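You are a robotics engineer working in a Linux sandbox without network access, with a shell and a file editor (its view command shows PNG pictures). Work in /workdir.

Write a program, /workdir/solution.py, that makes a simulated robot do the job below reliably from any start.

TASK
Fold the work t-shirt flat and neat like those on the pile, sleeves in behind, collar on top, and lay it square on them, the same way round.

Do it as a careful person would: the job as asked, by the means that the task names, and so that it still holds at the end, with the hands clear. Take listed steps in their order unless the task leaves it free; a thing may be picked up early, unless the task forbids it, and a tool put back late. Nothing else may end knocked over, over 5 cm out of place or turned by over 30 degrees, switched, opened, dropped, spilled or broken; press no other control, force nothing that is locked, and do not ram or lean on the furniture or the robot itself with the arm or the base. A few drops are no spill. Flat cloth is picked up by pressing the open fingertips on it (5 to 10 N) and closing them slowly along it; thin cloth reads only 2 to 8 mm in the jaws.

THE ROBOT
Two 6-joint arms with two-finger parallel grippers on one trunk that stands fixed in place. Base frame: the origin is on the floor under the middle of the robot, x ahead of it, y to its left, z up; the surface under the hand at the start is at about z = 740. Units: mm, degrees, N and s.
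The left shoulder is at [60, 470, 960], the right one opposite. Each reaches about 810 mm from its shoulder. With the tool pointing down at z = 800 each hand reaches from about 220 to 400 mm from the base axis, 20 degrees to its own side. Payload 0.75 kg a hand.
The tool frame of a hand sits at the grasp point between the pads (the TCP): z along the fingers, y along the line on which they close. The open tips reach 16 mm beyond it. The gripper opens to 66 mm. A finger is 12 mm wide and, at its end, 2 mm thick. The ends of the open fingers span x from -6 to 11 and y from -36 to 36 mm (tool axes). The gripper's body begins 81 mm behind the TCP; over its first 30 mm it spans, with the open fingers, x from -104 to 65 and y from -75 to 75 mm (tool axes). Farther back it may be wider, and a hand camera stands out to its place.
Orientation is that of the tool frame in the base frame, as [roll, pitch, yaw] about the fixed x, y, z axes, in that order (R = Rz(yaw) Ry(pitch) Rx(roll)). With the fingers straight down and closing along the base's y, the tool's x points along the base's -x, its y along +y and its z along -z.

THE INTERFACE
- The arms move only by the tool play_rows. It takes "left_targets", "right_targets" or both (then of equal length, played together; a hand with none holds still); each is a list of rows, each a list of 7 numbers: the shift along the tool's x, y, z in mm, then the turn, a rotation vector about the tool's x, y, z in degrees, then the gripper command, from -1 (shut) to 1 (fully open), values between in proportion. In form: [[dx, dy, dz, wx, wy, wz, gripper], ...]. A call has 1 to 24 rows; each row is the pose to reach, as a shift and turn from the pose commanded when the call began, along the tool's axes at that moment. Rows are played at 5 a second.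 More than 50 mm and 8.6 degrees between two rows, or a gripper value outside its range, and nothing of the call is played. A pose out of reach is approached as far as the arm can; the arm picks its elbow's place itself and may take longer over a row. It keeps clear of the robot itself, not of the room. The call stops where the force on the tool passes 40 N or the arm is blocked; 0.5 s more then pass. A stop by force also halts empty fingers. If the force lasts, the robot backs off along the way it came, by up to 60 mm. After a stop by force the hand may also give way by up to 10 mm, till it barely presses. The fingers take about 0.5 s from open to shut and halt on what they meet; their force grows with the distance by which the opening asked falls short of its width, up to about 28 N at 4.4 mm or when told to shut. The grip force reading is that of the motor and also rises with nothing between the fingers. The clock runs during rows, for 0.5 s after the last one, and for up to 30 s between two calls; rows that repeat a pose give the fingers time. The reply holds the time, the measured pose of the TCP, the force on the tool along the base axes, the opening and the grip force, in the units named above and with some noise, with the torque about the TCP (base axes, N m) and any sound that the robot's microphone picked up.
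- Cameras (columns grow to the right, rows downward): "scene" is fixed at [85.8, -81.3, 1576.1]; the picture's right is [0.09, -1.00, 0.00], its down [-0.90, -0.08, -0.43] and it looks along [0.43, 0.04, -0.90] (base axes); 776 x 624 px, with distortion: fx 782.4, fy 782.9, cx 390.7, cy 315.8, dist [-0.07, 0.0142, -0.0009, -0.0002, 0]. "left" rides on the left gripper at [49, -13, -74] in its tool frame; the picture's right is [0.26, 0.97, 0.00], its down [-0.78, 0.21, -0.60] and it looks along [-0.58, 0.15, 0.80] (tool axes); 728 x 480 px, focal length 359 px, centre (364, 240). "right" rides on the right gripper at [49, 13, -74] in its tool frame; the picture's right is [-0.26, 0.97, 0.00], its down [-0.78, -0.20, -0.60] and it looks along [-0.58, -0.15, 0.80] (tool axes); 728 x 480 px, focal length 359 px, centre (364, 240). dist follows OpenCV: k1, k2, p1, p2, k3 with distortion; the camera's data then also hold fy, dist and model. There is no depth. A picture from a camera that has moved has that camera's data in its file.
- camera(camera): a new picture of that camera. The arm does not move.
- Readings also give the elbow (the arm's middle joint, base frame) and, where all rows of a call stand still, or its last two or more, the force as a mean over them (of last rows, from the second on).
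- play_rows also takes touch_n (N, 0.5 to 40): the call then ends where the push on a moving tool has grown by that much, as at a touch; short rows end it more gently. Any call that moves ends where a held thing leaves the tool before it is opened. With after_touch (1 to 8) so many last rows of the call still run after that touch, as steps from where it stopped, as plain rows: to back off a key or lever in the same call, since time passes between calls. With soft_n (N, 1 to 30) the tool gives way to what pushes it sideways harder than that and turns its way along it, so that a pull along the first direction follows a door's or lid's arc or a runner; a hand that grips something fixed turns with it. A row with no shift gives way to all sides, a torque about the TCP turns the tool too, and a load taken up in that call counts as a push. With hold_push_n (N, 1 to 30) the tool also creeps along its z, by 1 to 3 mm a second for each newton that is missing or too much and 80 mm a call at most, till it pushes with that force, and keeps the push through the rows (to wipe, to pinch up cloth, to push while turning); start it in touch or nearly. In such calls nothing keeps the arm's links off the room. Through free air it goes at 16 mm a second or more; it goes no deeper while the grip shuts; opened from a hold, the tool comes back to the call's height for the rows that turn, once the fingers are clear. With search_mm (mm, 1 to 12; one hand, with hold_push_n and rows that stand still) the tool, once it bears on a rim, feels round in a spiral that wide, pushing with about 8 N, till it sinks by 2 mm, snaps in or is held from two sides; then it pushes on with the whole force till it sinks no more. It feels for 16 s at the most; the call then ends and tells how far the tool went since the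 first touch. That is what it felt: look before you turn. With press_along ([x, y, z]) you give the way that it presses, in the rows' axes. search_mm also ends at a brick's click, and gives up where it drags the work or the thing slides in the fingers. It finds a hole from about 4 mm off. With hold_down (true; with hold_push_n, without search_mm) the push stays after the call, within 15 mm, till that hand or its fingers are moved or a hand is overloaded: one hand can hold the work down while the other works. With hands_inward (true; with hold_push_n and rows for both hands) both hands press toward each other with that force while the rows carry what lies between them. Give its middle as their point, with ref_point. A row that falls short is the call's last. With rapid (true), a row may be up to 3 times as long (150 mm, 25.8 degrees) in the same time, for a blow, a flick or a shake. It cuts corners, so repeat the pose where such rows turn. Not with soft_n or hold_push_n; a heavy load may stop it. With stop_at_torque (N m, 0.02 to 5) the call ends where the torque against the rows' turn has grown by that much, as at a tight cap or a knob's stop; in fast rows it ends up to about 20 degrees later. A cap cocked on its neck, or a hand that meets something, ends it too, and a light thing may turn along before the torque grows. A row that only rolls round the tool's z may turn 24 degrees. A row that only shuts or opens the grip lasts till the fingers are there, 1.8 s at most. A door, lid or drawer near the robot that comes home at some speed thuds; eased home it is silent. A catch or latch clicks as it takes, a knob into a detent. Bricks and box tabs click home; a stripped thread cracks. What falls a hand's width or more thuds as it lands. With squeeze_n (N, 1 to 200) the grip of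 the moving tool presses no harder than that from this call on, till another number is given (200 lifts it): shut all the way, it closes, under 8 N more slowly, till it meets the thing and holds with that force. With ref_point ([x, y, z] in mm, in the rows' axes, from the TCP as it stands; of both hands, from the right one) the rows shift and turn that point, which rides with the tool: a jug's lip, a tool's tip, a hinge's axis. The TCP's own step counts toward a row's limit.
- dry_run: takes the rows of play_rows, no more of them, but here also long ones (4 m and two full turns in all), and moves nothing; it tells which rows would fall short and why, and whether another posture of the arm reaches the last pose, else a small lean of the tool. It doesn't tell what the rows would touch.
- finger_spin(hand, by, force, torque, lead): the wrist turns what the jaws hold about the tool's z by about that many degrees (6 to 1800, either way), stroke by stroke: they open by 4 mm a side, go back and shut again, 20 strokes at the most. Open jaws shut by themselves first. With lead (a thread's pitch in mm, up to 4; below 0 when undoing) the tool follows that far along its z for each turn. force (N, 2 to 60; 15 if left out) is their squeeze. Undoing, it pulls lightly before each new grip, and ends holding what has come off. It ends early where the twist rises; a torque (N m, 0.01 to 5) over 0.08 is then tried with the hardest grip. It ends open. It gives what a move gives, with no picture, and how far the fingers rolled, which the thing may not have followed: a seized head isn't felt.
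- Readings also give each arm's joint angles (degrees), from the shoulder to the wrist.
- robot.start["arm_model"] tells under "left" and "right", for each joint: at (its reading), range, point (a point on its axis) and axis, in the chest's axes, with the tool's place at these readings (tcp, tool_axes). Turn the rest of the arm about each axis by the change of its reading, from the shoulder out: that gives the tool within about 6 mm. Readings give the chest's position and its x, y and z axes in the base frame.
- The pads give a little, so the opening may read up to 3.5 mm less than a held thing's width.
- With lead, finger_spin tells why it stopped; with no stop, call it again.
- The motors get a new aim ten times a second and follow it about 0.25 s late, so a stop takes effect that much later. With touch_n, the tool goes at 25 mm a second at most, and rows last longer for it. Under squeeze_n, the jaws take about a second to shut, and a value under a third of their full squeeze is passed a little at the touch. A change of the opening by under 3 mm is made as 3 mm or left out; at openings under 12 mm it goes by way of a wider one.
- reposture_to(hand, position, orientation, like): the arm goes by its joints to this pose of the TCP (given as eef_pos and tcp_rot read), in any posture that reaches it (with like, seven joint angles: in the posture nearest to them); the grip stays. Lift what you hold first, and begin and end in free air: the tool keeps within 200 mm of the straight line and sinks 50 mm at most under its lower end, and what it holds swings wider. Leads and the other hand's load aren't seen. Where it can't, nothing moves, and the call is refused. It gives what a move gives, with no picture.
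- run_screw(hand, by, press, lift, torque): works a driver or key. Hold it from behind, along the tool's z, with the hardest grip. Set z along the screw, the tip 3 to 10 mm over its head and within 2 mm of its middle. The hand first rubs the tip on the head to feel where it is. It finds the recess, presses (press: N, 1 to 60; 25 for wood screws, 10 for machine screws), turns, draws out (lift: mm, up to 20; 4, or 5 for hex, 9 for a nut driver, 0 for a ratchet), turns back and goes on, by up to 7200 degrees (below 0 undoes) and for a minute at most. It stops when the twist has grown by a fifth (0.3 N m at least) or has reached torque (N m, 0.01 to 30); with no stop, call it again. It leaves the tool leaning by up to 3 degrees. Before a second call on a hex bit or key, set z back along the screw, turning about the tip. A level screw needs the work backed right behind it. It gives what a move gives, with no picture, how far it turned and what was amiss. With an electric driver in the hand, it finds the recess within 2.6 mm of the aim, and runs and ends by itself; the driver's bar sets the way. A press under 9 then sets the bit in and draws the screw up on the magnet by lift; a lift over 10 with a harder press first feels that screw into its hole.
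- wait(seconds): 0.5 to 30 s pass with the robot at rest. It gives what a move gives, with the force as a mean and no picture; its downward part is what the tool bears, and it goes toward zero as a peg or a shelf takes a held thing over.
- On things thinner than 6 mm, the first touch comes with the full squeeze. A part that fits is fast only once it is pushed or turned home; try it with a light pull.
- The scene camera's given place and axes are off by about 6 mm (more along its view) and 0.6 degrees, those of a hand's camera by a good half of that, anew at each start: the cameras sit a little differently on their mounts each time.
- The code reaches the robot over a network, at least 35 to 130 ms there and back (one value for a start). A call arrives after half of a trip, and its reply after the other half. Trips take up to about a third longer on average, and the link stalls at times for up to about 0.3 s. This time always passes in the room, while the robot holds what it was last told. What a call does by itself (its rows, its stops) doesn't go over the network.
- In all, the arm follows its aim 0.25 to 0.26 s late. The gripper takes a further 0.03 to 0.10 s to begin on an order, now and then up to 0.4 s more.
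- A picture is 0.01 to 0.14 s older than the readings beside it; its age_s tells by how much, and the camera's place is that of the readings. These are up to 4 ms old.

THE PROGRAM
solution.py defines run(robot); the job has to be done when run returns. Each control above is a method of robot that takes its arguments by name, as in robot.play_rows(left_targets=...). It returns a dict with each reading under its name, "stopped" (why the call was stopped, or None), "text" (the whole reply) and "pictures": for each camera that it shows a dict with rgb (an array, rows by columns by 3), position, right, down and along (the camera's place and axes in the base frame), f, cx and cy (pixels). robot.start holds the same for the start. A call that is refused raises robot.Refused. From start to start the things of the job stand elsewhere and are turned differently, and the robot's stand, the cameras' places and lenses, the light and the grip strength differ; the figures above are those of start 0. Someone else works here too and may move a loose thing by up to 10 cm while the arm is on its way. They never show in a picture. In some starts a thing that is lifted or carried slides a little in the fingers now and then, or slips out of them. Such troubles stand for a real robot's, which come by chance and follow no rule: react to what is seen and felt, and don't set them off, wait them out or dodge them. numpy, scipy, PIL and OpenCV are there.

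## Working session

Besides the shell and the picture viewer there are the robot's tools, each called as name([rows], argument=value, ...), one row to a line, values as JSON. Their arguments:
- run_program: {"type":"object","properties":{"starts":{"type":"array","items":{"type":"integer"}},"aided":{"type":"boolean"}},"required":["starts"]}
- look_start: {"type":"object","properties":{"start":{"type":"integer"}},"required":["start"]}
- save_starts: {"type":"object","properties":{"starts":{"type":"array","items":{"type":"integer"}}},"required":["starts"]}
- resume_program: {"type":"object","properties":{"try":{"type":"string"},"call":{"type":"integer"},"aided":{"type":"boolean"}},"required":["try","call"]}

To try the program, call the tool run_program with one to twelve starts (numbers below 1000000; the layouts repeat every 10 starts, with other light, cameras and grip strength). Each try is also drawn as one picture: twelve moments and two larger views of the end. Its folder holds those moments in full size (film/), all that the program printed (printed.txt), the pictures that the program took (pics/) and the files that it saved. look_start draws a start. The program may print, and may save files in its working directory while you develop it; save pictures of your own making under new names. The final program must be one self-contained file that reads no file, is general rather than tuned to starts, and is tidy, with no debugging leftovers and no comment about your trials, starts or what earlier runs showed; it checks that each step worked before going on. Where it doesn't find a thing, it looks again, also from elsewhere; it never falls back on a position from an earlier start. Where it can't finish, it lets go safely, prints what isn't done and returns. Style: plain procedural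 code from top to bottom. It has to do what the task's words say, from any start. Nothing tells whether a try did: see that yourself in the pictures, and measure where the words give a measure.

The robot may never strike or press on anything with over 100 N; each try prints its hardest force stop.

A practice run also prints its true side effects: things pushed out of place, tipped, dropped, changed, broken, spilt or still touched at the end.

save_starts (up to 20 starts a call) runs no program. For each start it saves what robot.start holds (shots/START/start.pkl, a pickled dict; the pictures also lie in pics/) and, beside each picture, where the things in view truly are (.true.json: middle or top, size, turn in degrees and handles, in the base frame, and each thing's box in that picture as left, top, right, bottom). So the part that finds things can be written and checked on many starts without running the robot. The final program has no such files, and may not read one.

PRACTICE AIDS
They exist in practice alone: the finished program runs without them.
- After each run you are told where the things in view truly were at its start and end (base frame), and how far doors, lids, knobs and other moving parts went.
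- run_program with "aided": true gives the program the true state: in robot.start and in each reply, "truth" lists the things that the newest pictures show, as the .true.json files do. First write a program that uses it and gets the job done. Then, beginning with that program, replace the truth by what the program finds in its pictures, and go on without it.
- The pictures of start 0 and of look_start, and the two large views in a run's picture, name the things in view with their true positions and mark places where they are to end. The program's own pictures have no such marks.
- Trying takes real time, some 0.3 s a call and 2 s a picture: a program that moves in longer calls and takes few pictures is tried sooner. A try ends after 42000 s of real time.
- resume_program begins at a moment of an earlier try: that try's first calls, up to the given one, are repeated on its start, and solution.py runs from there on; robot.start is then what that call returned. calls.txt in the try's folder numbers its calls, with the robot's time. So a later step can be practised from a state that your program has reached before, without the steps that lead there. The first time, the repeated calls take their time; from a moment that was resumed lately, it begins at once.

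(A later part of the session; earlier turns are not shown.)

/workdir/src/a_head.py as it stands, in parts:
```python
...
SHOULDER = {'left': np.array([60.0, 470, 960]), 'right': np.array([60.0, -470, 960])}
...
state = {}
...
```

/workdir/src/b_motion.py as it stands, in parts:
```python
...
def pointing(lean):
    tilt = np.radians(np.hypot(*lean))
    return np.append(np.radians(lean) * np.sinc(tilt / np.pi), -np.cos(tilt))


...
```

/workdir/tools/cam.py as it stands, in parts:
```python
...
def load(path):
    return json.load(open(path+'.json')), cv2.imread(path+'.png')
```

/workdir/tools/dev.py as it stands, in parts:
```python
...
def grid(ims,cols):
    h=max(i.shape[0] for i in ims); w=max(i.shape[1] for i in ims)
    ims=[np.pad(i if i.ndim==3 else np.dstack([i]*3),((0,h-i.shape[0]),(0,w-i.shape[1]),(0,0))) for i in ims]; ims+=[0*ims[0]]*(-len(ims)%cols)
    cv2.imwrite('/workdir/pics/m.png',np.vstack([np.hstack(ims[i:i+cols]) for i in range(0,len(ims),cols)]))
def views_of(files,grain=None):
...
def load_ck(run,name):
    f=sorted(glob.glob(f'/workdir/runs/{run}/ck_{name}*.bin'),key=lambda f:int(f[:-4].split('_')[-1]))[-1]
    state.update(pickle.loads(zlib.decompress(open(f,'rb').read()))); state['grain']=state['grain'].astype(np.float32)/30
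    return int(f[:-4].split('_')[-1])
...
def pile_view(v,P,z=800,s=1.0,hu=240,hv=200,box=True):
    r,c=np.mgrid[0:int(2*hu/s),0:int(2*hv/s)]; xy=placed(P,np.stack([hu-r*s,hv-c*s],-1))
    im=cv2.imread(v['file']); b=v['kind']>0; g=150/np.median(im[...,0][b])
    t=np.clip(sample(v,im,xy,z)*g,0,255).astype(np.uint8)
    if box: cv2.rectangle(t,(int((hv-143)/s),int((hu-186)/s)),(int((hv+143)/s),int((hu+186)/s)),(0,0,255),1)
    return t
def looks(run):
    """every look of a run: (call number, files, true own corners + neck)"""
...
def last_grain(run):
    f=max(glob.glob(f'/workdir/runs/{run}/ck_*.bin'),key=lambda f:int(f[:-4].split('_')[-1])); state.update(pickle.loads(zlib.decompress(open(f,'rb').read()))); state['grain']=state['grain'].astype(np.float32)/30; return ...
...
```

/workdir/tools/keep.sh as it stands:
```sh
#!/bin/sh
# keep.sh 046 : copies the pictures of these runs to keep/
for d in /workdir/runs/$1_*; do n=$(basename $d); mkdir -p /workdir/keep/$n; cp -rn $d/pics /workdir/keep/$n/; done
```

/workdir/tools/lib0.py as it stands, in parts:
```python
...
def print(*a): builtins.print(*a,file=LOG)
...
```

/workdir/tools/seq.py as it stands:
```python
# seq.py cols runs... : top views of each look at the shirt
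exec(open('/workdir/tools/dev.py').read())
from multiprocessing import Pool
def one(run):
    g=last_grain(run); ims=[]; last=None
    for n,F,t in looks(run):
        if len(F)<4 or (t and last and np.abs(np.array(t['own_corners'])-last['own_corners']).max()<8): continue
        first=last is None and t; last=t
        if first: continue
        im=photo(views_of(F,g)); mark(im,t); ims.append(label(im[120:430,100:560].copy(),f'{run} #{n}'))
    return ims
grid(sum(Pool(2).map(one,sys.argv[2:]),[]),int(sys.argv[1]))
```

```bash
cd /workdir; tools/keep.sh 050; cat > tools/brief.sh <<'EOF'
#!/bin/bash
for d in /workdir/runs/$1_*; do echo; echo "== $(basename $d)"; grep -E "^(TROUBLE|STOP|<run_path>|[A-Za-z]*Error|shoulder widths|widths|half|CHECKPOINT|no reg|VERDICT)" $d/log.txt | sed 's/CHECKPOINT /@/; s/hand out of reach, approached as far as the arm can: row [0-9]*//; s/(1 is at the shoulder)//' | cut -c1-130 | tr '\n' '|'; done
EOF
chmod +x tools/brief.sh; tools/brief.sh 050; python3 tools/seq.py 6 050_start{46,47,48}; python3 -c "
import cv2; i=cv2.imread('/workdir/pics/m.png'); cv2.imwrite('/workdir/pics/m.png',cv2.resize(i,None,fx=.7,fy=.7,interpolation=cv2.INTER_AREA))"
```

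```text
== 050_start46
@unspread 27|@unspread 46|@unspread 65|STOP None ["right  (row 3: the arm would meet the robot's body; short by 9.0 mm and 0.0 degrees)"]|STOP None ["right  (row 1: the arm would meet the robot's body; short by 4.0 mm and 0.0 degrees)"]|STOP None ["right  (row 1: the arm would meet the robot's body; short by 5.0 mm and 0.0 degrees)"]|STOP None ["right  (row 1: the arm would meet the robot's body; short by 4.0 mm and 0.0 degrees)"]|STOP None ["right  (row 1: the arm would meet the robot's body; short by 5.0 mm and 0.0 degrees)"]|STOP None ["right  (row 1: the arm would meet the robot's body; short by 5.0 mm and 0.0 degrees)"]|STOP None ["right  (row 1: the arm would meet the robot's body; short by 4.0 mm and 0.0 degrees)"]|STOP None ["right  (row 1: the arm would meet the robot's body; short by 4.0 mm and 0.0 degrees)"]|@unspread 90|@spread 109|shoulder widths 2.2 2.9|@half 129|@smooth 148|half [ 250.  222. -180.] direction 179.61 length 338.61 skew 0.39 wavy 2.47|TROUBLE the cross fold is not where it belongs|@unspread 174|@unspread 192|@unspread 211|@unspread 230|TROUBLE the shirt did not fall open|
== 050_start47
@unspread 26|@unspread 45|@spread 63|shoulder widths 2.4 2.4|@half 84|@smooth 122|TROUBLE the collar does not lie on top|@unspread 148|@unspread 167|@unspread 186|@unspread 205|TROUBLE the shirt did not fall open|
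== 050_start48
@unspread 27|@unspread 46|@unspread 65|STOP stopped in row 23 (left hand): the force on the tool passed its limit at 69 N (the readings are from after the stop); the com|TROUBLE stopped in row 23 (left hand): the force on the tool passed its limit at 69 N (the readings are from after the stop); the |STOP stopped in row 3 (left hand): the arm was blocked; the commanded pose is now the measured one []|STOP stopped in row 3 (left hand): the arm was blocked; the commanded pose is now the measured one []|TROUBLE stopped in row 3 (left hand): the arm was blocked; the commanded pose is now the measured one|@unspread 106|@unspread 126|@unspread 145|no registration left|@spread 164|shoulder widths 3.6 3.2|TROUBLE more than a shoulder was pinched|@unspread 182|TROUBLE the shirt did not fall open|
== 050_start49
@unspread 26|@spread 45|shoulder widths 2.7 2.4|@half 65|@smooth 83|half [ 224.   215.  -181.5] direction 179.97 length 375.61 skew -1.5 wavy 1.69|no registration right|half [ 224.   215.  -181.5] direction 180.0 length 375.67 skew -1.53 wavy 1.67|@ready 109|STOP None ['left  (row 5: joint 6 at its end ; short by 21.0 mm and 1.0 degrees)']|STOP None ['left  (row 1: joint 6 at its end ; short by 36.0 mm and 2.0 degrees)']|STOP None ['left  (row 1: joint 6 at its end ; short by 45.0 mm and 3.0 degrees)']|STOP None ['left  (row 1: joint 6 at its end ; short by 52.0 mm and 4.0 degrees)']|STOP None ['left  (row 1: joint 6 at its end ; short by 49.0 mm and 3.0 degrees)']|widths 4.8 6.8 {'left': 18, 'right': np.float64(262.32926830137257)}|@hang 131|@laid 140|@patted 172|@end 208|
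== 050_start50
@unspread 27|@unspread 45|@unspread 65|@spread 83|shoulder widths 2.2 2.2|@half 103|@smooth 122|half [ 268.   178.  -173.7] direction 179.62 length 358.74 skew 6.72 wavy 5.75|half [ 268.   178.  -173.7] direction 179.62 length 358.79 skew 6.72 wavy 5.8|@ready 168|STOP None ['left  (row 5: joint 6 at its end ; short by 22.0 mm and 1.0 degrees)']|STOP None ['left  (row 1: joint 6 at its end ; short by 47.0 mm and 3.0 degrees)']|STOP None ['left  (row 1: joint 6 at its end ; short by 60.0 mm and 4.0 degrees)']|STOP None ['left  (row 1: joint 6 at its end ; short by 62.0 mm and 4.0 degrees)']|STOP None ['left  (row 1: joint 6 at its end ; short by 40.0 mm and 2.0 degrees)']|STOP None ['left  (row 1: joint 6 at its end ; short by 47.0 mm and 3.0 degrees)']|<run_path>.Trouble: a pose was out of reach|
== 050_start61
no registration right|@unspread 36|@spread 55|shoulder widths 2.7 2.3|@half 75|@smooth 94|half [ 252.   200.  -178.4] direction 179.54 length 354.38 skew 2.1 wavy 3.14|TROUBLE the cross fold is not where it belongs|@unspread 119|@unspread 138|@unspread 157|@spread 177|shoulder widths 4.2 3.8|TROUBLE more than a shoulder was pinched|@unspread 194|TROUBLE the shirt did not fall open|
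```

View /workdir/pics/m.png

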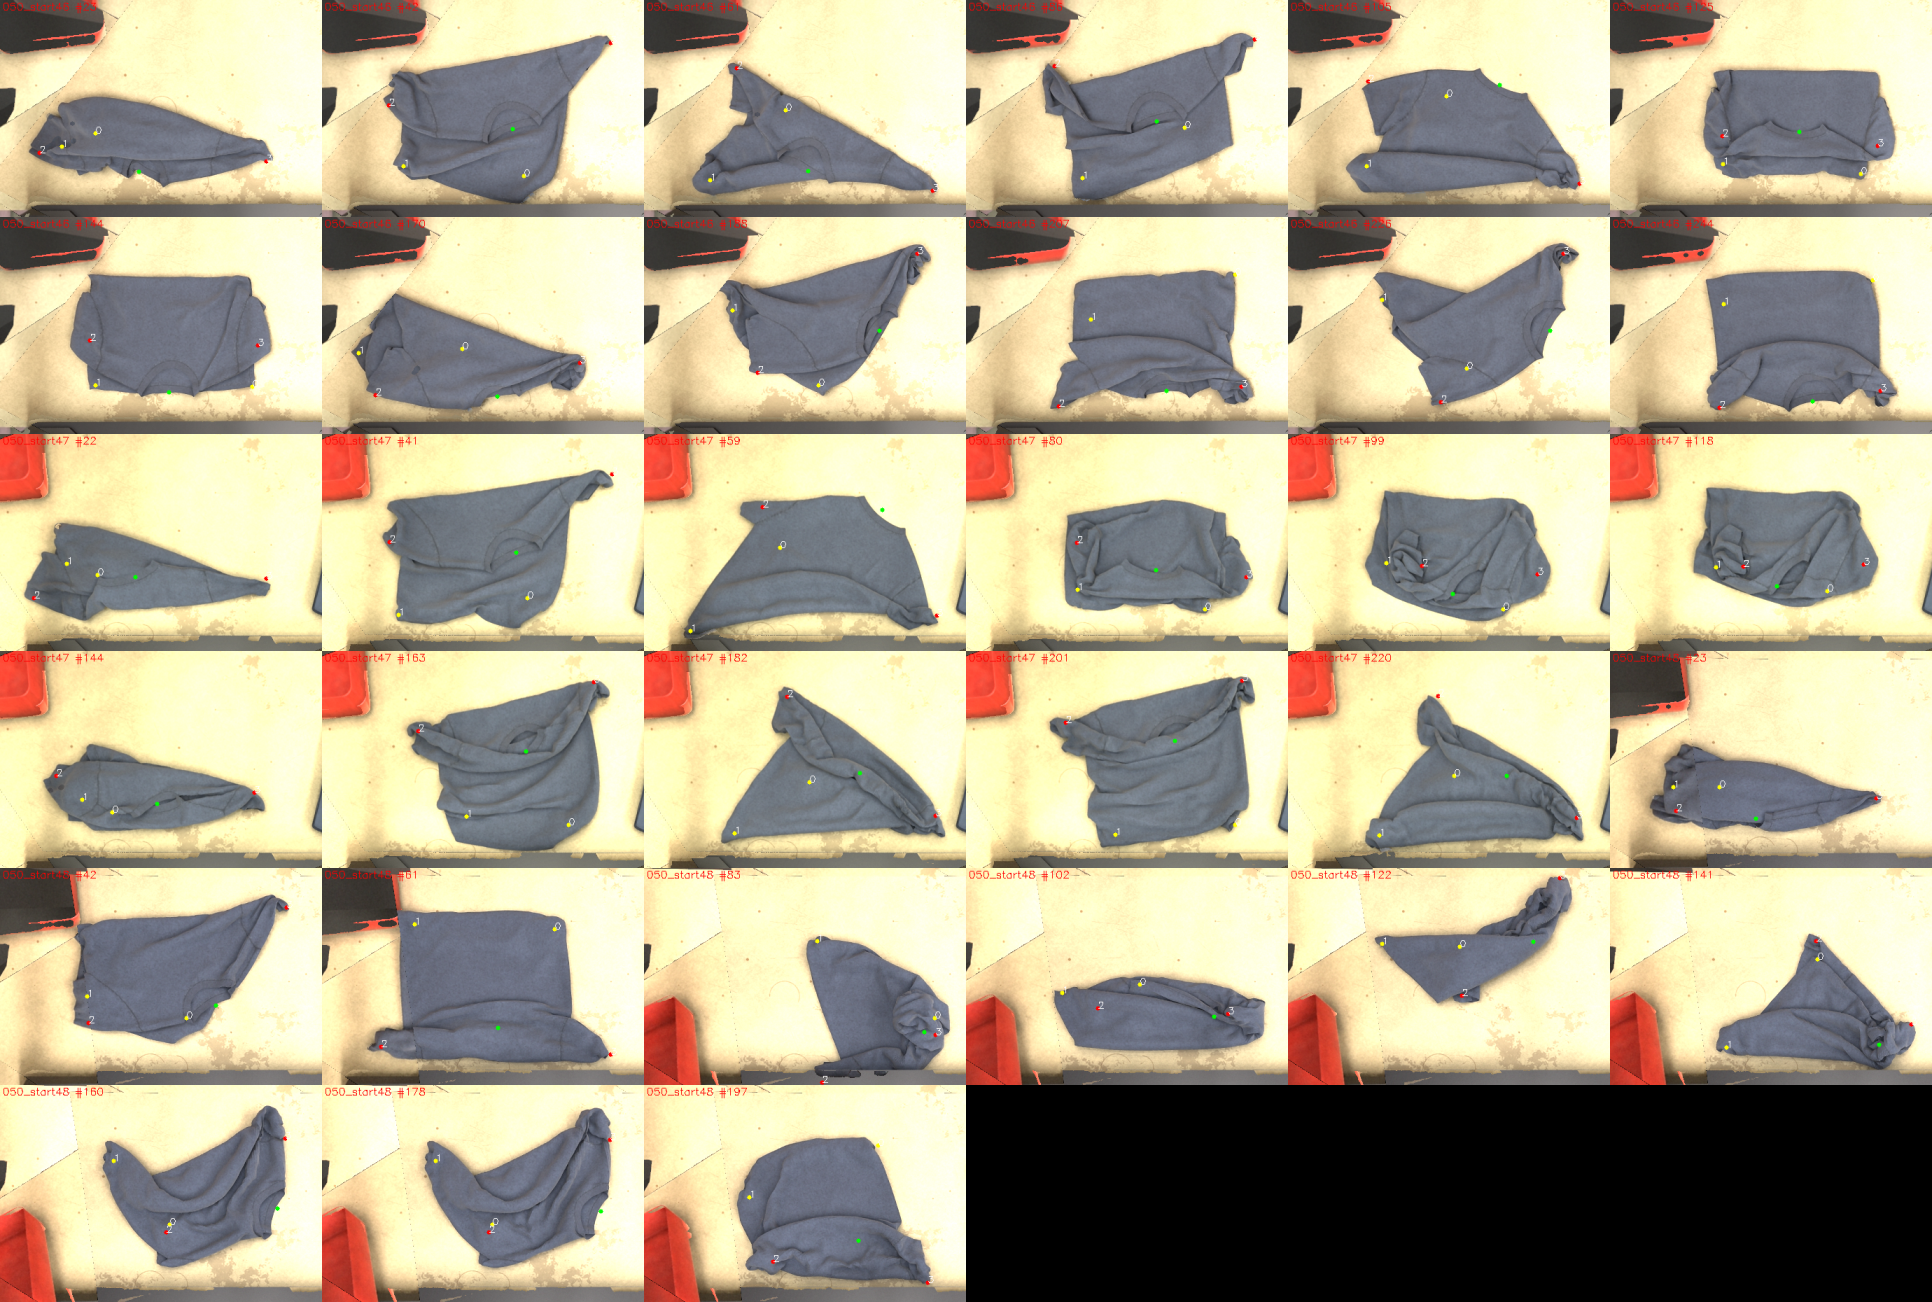

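View /workdir/runs/050_start49/film.png

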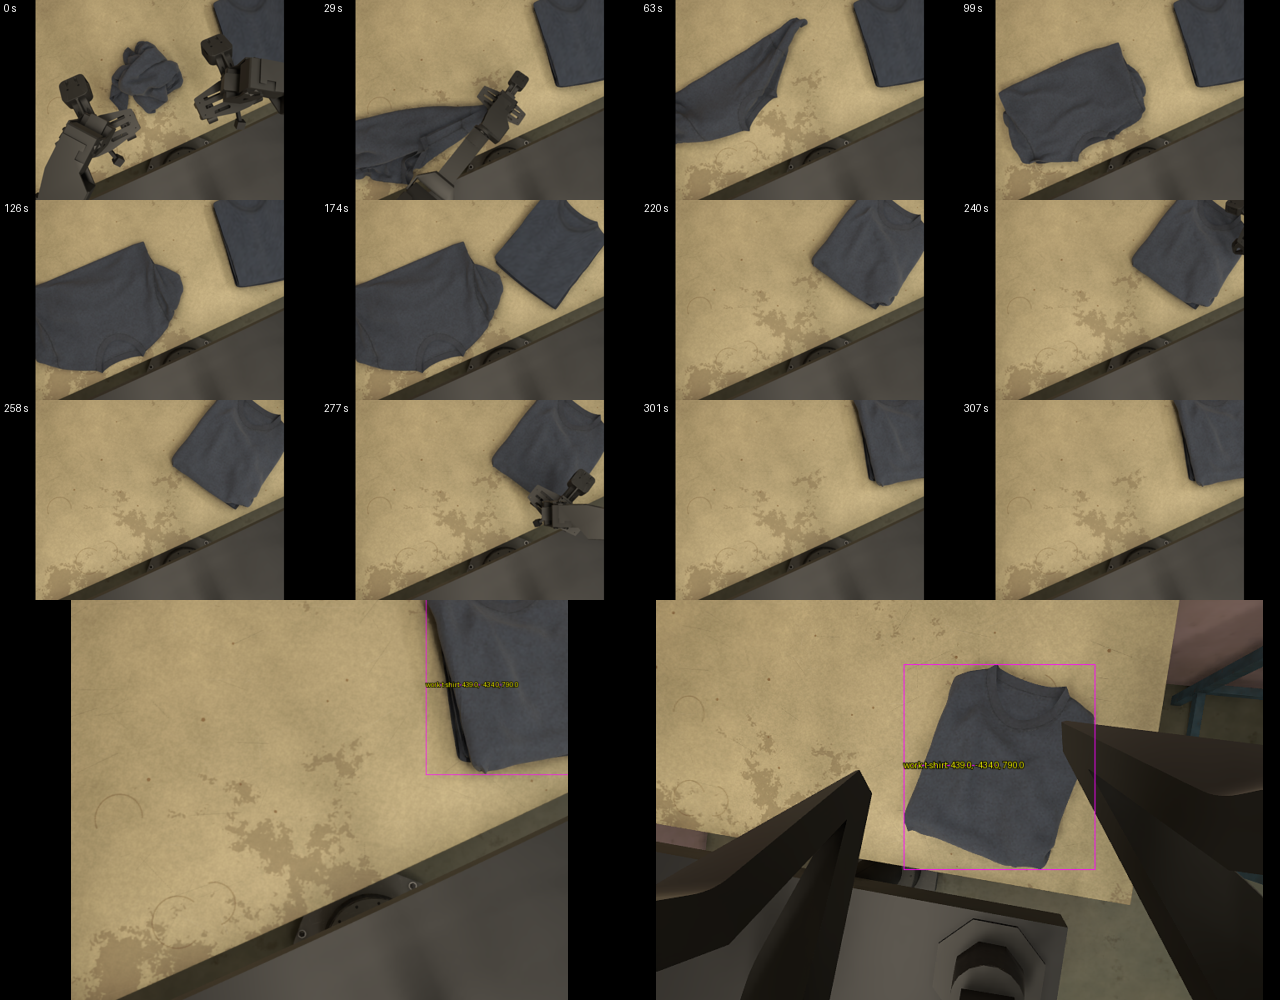

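```bash
cd /workdir && grep -E "REPORT|^push|^pile|CHECK" runs/050_start49/log.txt | sed -n '/ready/,$p' | cut -c1-190; grep "TRUE pile" runs/050_start49/log.txt | sed -n '1p;$p'; grep -A3 "ready" runs/050_start49/log.txt | cut -c1-150;  grep -E "^ #1(0[89]|1[0-8]) t.* l " runs/050_start49/log.txt
```

```text
CHECKPOINT ready 109
CHECKPOINT hang 131
REPORT corners [[94, -48], [-19, 39], [-162, -189], [159, -205]] neck [ 145.1 -199.8] own [[58, -148], [80, -48], [0, 22], [19, -116]] top 1083.0
REPORT corners [[133, 148], [-198, 120], [-153, -163], [155, -137]] neck [173.9   7.5] own [[53, 58], [83, -46], [0, 21], [16, -38]] top 829.0
CHECKPOINT laid 140
REPORT corners [[134, 149], [-197, 121], [-153, -164], [156, -136]] neck [174.3   8.4] own [[54, 59], [83, -45], [1, 22], [16, -38]] top 821.0
REPORT corners [[134, 149], [-197, 121], [-153, -164], [156, -136]] neck [174.3   8.4] own [[54, 59], [83, -45], [1, 22], [16, -38]] top 820.0
REPORT corners [[134, 149], [-190, 128], [-153, -164], [156, -136]] neck [174.3   8.4] own [[54, 59], [83, -45], [1, 22], [16, -38]] top 820.0
REPORT corners [[134, 149], [-190, 128], [-153, -164], [156, -136]] neck [174.3   8.4] own [[54, 59], [83, -45], [1, 22], [16, -38]] top 820.0
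REPORT corners [[134, 149], [-190, 128], [-153, -164], [156, -136]] neck [174.3   8.4] own [[54, 56], [83, -45], [1, 22], [17, -38]] top 820.0
REPORT corners [[134, 149], [-190, 128], [-153, -164], [156, -136]] neck [174.3   8.4] own [[54, 56], [84, -45], [1, 22], [17, -38]] top 820.0
REPORT corners [[134, 149], [-190, 128], [-157, -161], [156, -136]] neck [174.3   8.4] own [[54, 56], [84, -45], [1, 22], [18, -37]] top 819.0
REPORT corners [[134, 149], [-190, 128], [-157, -162], [156, -136]] neck [174.3   8.4] own [[54, 56], [84, -45], [1, 22], [17, -38]] top 815.0
REPORT corners [[133, 148], [-190, 128], [-157, -163], [156, -136]] neck [174.3   8.4] own [[54, 56], [84, -45], [1, 22], [17, -38]] top 816.0
REPORT corners [[133, 148], [-190, 128], [-157, -163], [156, -136]] neck [175.2   8. ] own [[54, 56], [84, -45], [1, 22], [18, -39]] top 816.0
REPORT corners [[133, 148], [-190, 128], [-157, -163], [156, -136]] neck [175.2   8. ] own [[54, 56], [84, -45], [1, 22], [18, -39]] top 816.0
REPORT corners [[133, 148], [-190, 128], [-157, -163], [156, -136]] neck [175.2   8. ] own [[54, 56], [84, -45], [1, 22], [18, -39]] top 816.0
REPORT corners [[133, 148], [-190, 128], [-157, -163], [156, -136]] neck [175.2   8. ] own [[54, 56], [84, -45], [1, 22], [18, -39]] top 816.0
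CHECKPOINT patted 172
pile [ 447.  -296.9  -60.2] 0.47
push [-186.   -94.4    0.    70. ] lag [0.3 4.3 3.7]
pile expected [ 493.9 -348.1  -34.8] slack 0
pile [ 496.9 -338.6  -35.1] 0.41
push [-55.8 143.  -90.   95. ] lag [-0.5  0.6 -0.5]
pile expected [ 457.2 -424.3  -14.7] slack 0
pile [ 450.2 -418.3  -14. ] 0.39
pile [ 451.7 -418.8  -13.5] 0.39
pile [ 446.2 -448.8   -9.9] 0.41
REPORT corners [[84, 101], [-218, -58], [-69, -297], [212, -153]] neck [175.7 -13.7] own [[45, -12], [111, -97], [8, -64], [47, -114]] top 816.0
CHECKPOINT end 208
  TRUE pile [ 458. -433.  -13.] [ 455. -424.  -10.]
  TRUE pile [ 499. -357.  -39.] [ 508. -354.  -38.]
CHECKPOINT ready 109
 #110 t179.0 l [ 401  285 1202  147   28  -11] err [-2 24 14] F [0 0 3] w 66.0 0.1
 #110 t179.0 r [ 449 -404 1230  -76   26    4] err [-2 -6  3] F [ 1 -1  4] w 66.0 0.0
STOP None ['left hand out of reach, approached as far as the arm can: row 5 (row 5: joint 6 at its end (1 is at the shoulder); short by 21.0 mm and 1.
 #108 t176.6 l [ 390  470 1290  165   30    0] err [ 2 -1 -4] F [ 3 -1  4] w 66.0 0.1
 #110 t179.0 l [ 401  285 1202  147   28  -11] err [-2 24 14] F [0 0 3] w 66.0 0.1
 #111 t179.7 l [ 402  260 1192  144   27  -13] err [-1 31 14] F [ 1 -1  2] w 66.0 0.1
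 #112 t180.5 l [ 404  233 1178  141   27  -15] err [ 0 39 18] F [0 0 0] w 66.0 0.1
 #113 t181.2 l [ 407  205 1164  139   26  -17] err [-1 47 22] F [ 1 -1  3] w 66.0 0.0
 #114 t182.0 l [ 409  176 1150  136   26  -19] err [-1 44 20] F [1 0 3] w 66.0 0.1
 #115 t184.3 l [ 424 -121 1010  108   22  -36] err [ 2  1 -9] F [-5 10 -2] w 66.0 0.0
 #116 t185.5 l [473 -95 960 108  23 -31] err [  1   1 -10] F [-7  9 -1] w 66.0 0.0
```

```bash
cd /workdir
cat > /tmp/v.py <<'EOF'
exec(open('/workdir/tools/dev.py').read())
run='050_start49'; g=last_grain(run); load_ck(run,'laid'); P=state['pile']; ims=[]
for n,F,t in looks(run):
    if n>130 and len(F)==3 and n<175:
        V=views_of(F,g); print(n,len(V))
        if n in (138,162): ims+=[pile_view(v,P,800) for v in V]
grid(ims,3)
EOF
python3 /tmp/v.py
```

```text
138 3
162 3
166 3
170 3
174 3
```

View /workdir/pics/m.png

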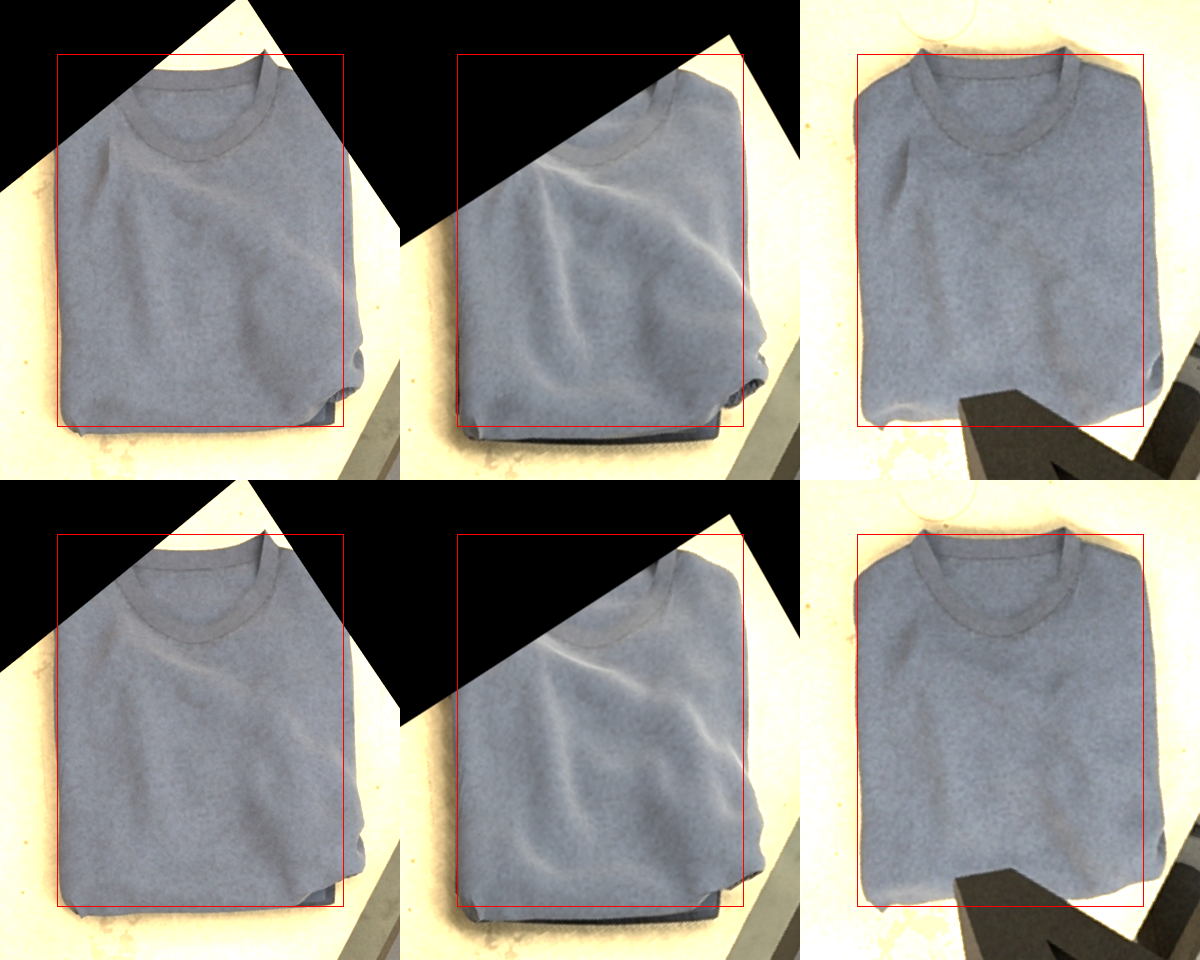

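```bash
cd /workdir && cp -r src src_v1
python3 - <<'EOF'
import pickle
d=pickle.load(open('/workdir/shots/1/start.pkl','rb'))
for j in d['arm_model']['left']['joints'] if 'joints' in d['arm_model']['left'] else [d['arm_model']['left']]: print(j)
exec(open('/workdir/tools/dev.py').read())
def ang(hand,p,lean):
    p=np.array(p,float);lean=np.array(lean,float);upper, fore = 305.8, 300.0
    wrist = p - 200 * pointing(lean) - SHOULDER[hand]
    out, span = np.hypot(*wrist[:2]), np.linalg.norm(wrist)
    rise = np.arctan2(wrist[2], out) + np.arccos((upper ** 2 + span ** 2 - fore ** 2) / (2 * upper * span))
    forearm = (wrist - upper * np.append(wrist[:2] / out * np.cos(rise), np.sin(rise))) / fore
    return span,np.degrees(rise),np.degrees(np.arccos(forearm @ pointing(lean)))
print(ang('left',[401,285,1202],[28,-11]),ang('left',[407,205,1164],[26,-17]),ang('left',[390,470,1290],[30,0]),ang('left',[380,260,1320],[33,-22]))
EOF
grep -E "^ #1[0-1][0-9] t.* l " runs/050_start49/log.txt | head -4; grep -E "^ #(9|10|25|26|44|45) t.* l " runs/050_start49/log.txt; cat runs/050_start49/pics/$(ls runs/050_start49/pics | grep left.json | sed -n 3p) | head -c 600
```

```text
{'at': [17.95, -7.13, 0.0, 91.81, -0.08, 96.47, 17.83], 'range': [[-175.0, 175.0], [-104.0, 70.0], [0.0, 0.0], [2.0, 178.0], [-175.0, 175.0], [-105.0, 126.0], [-175.0, 175.0]], 'point': [[60.0, 470.0, -48.0], [60.0, 470.0, 0.0], [60.0, 470.0, 0.0], [80.8, 463.3, 305.1], [270.3, 401.9, 323.6], [365.0, 371.2, 332.9], [363.0, 372.0, 228.1]], 'axis': [[0.0, 0.0, -1.0], [0.3082, 0.9513, 0.0], [0.0, 0.0, 0.0], [0.3082, 0.9513, 0.0], [-0.9472, 0.3068, -0.0926], [0.308, 0.9514, 0.0013], [0.0188, -0.0075, 0.9998]], 'slides': [False, False, False, False, False, False, False], 'tcp': [361.3, 372.7, 133.1], 'tool_axes': [[-0.9998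, 0.0011, 0.018], [0.0013, 1.0, 0.0075], [-0.018, 0.0075, -0.9998]]}
(np.float64(505.59948746734085), np.float64(88.24322105363893), np.float64(81.67303479434872)) (np.float64(502.2652806237901), np.float64(81.97870148627372), np.float64(73.05966118190733)) (np.float64(553.276922796845), np.float64(89.22740949525456), np.float64(101.15585935487185)) (np.float64(573.7965573672653), np.float64(82.12436903303038), np.float64(95.04924814832471))
 #100 t171.8 l [ 380  260 1320  135   33  -22] err [-2  5  0] F [-1  3 -5] w 66.0 0.0
 #104 t174.0 l [ 380  260 1320  135   33  -22] err [-2  5  0] F [-2  3 -6] w 66.0 0.1
 #108 t176.6 l [ 390  470 1290  165   30    0] err [ 2 -1 -4] F [ 3 -1  4] w 66.0 0.1
 #110 t179.0 l [ 401  285 1202  147   28  -11] err [-2 24 14] F [0 0 3] w 66.0 0.1
 #9 t8.2 l [ 390  470 1290  165   30    0] err [ 1  7 -4] F [ 3 -1  6] w 66.0 0.0
 #25 t37.3 l [ 390  470 1290  165   30    0] err [ 4  5 -1] F [0 0 0] w 66.0 0.1
 #44 t65.6 l [ 390  470 1290  165   30    0] err [2 4 1] F [1 0 2] w 65.6 0.1
{"position": [371.3, 269.3, 1409.9], "right": [-0.5227, -0.8517, 0.0373], "down": [-0.8521, 0.5205, -0.0557], "along": [0.0281, -0.0608, -0.9977], "f": 359.1, "cx": 364.0, "cy": 240.0, "age_s": 0.089}
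```

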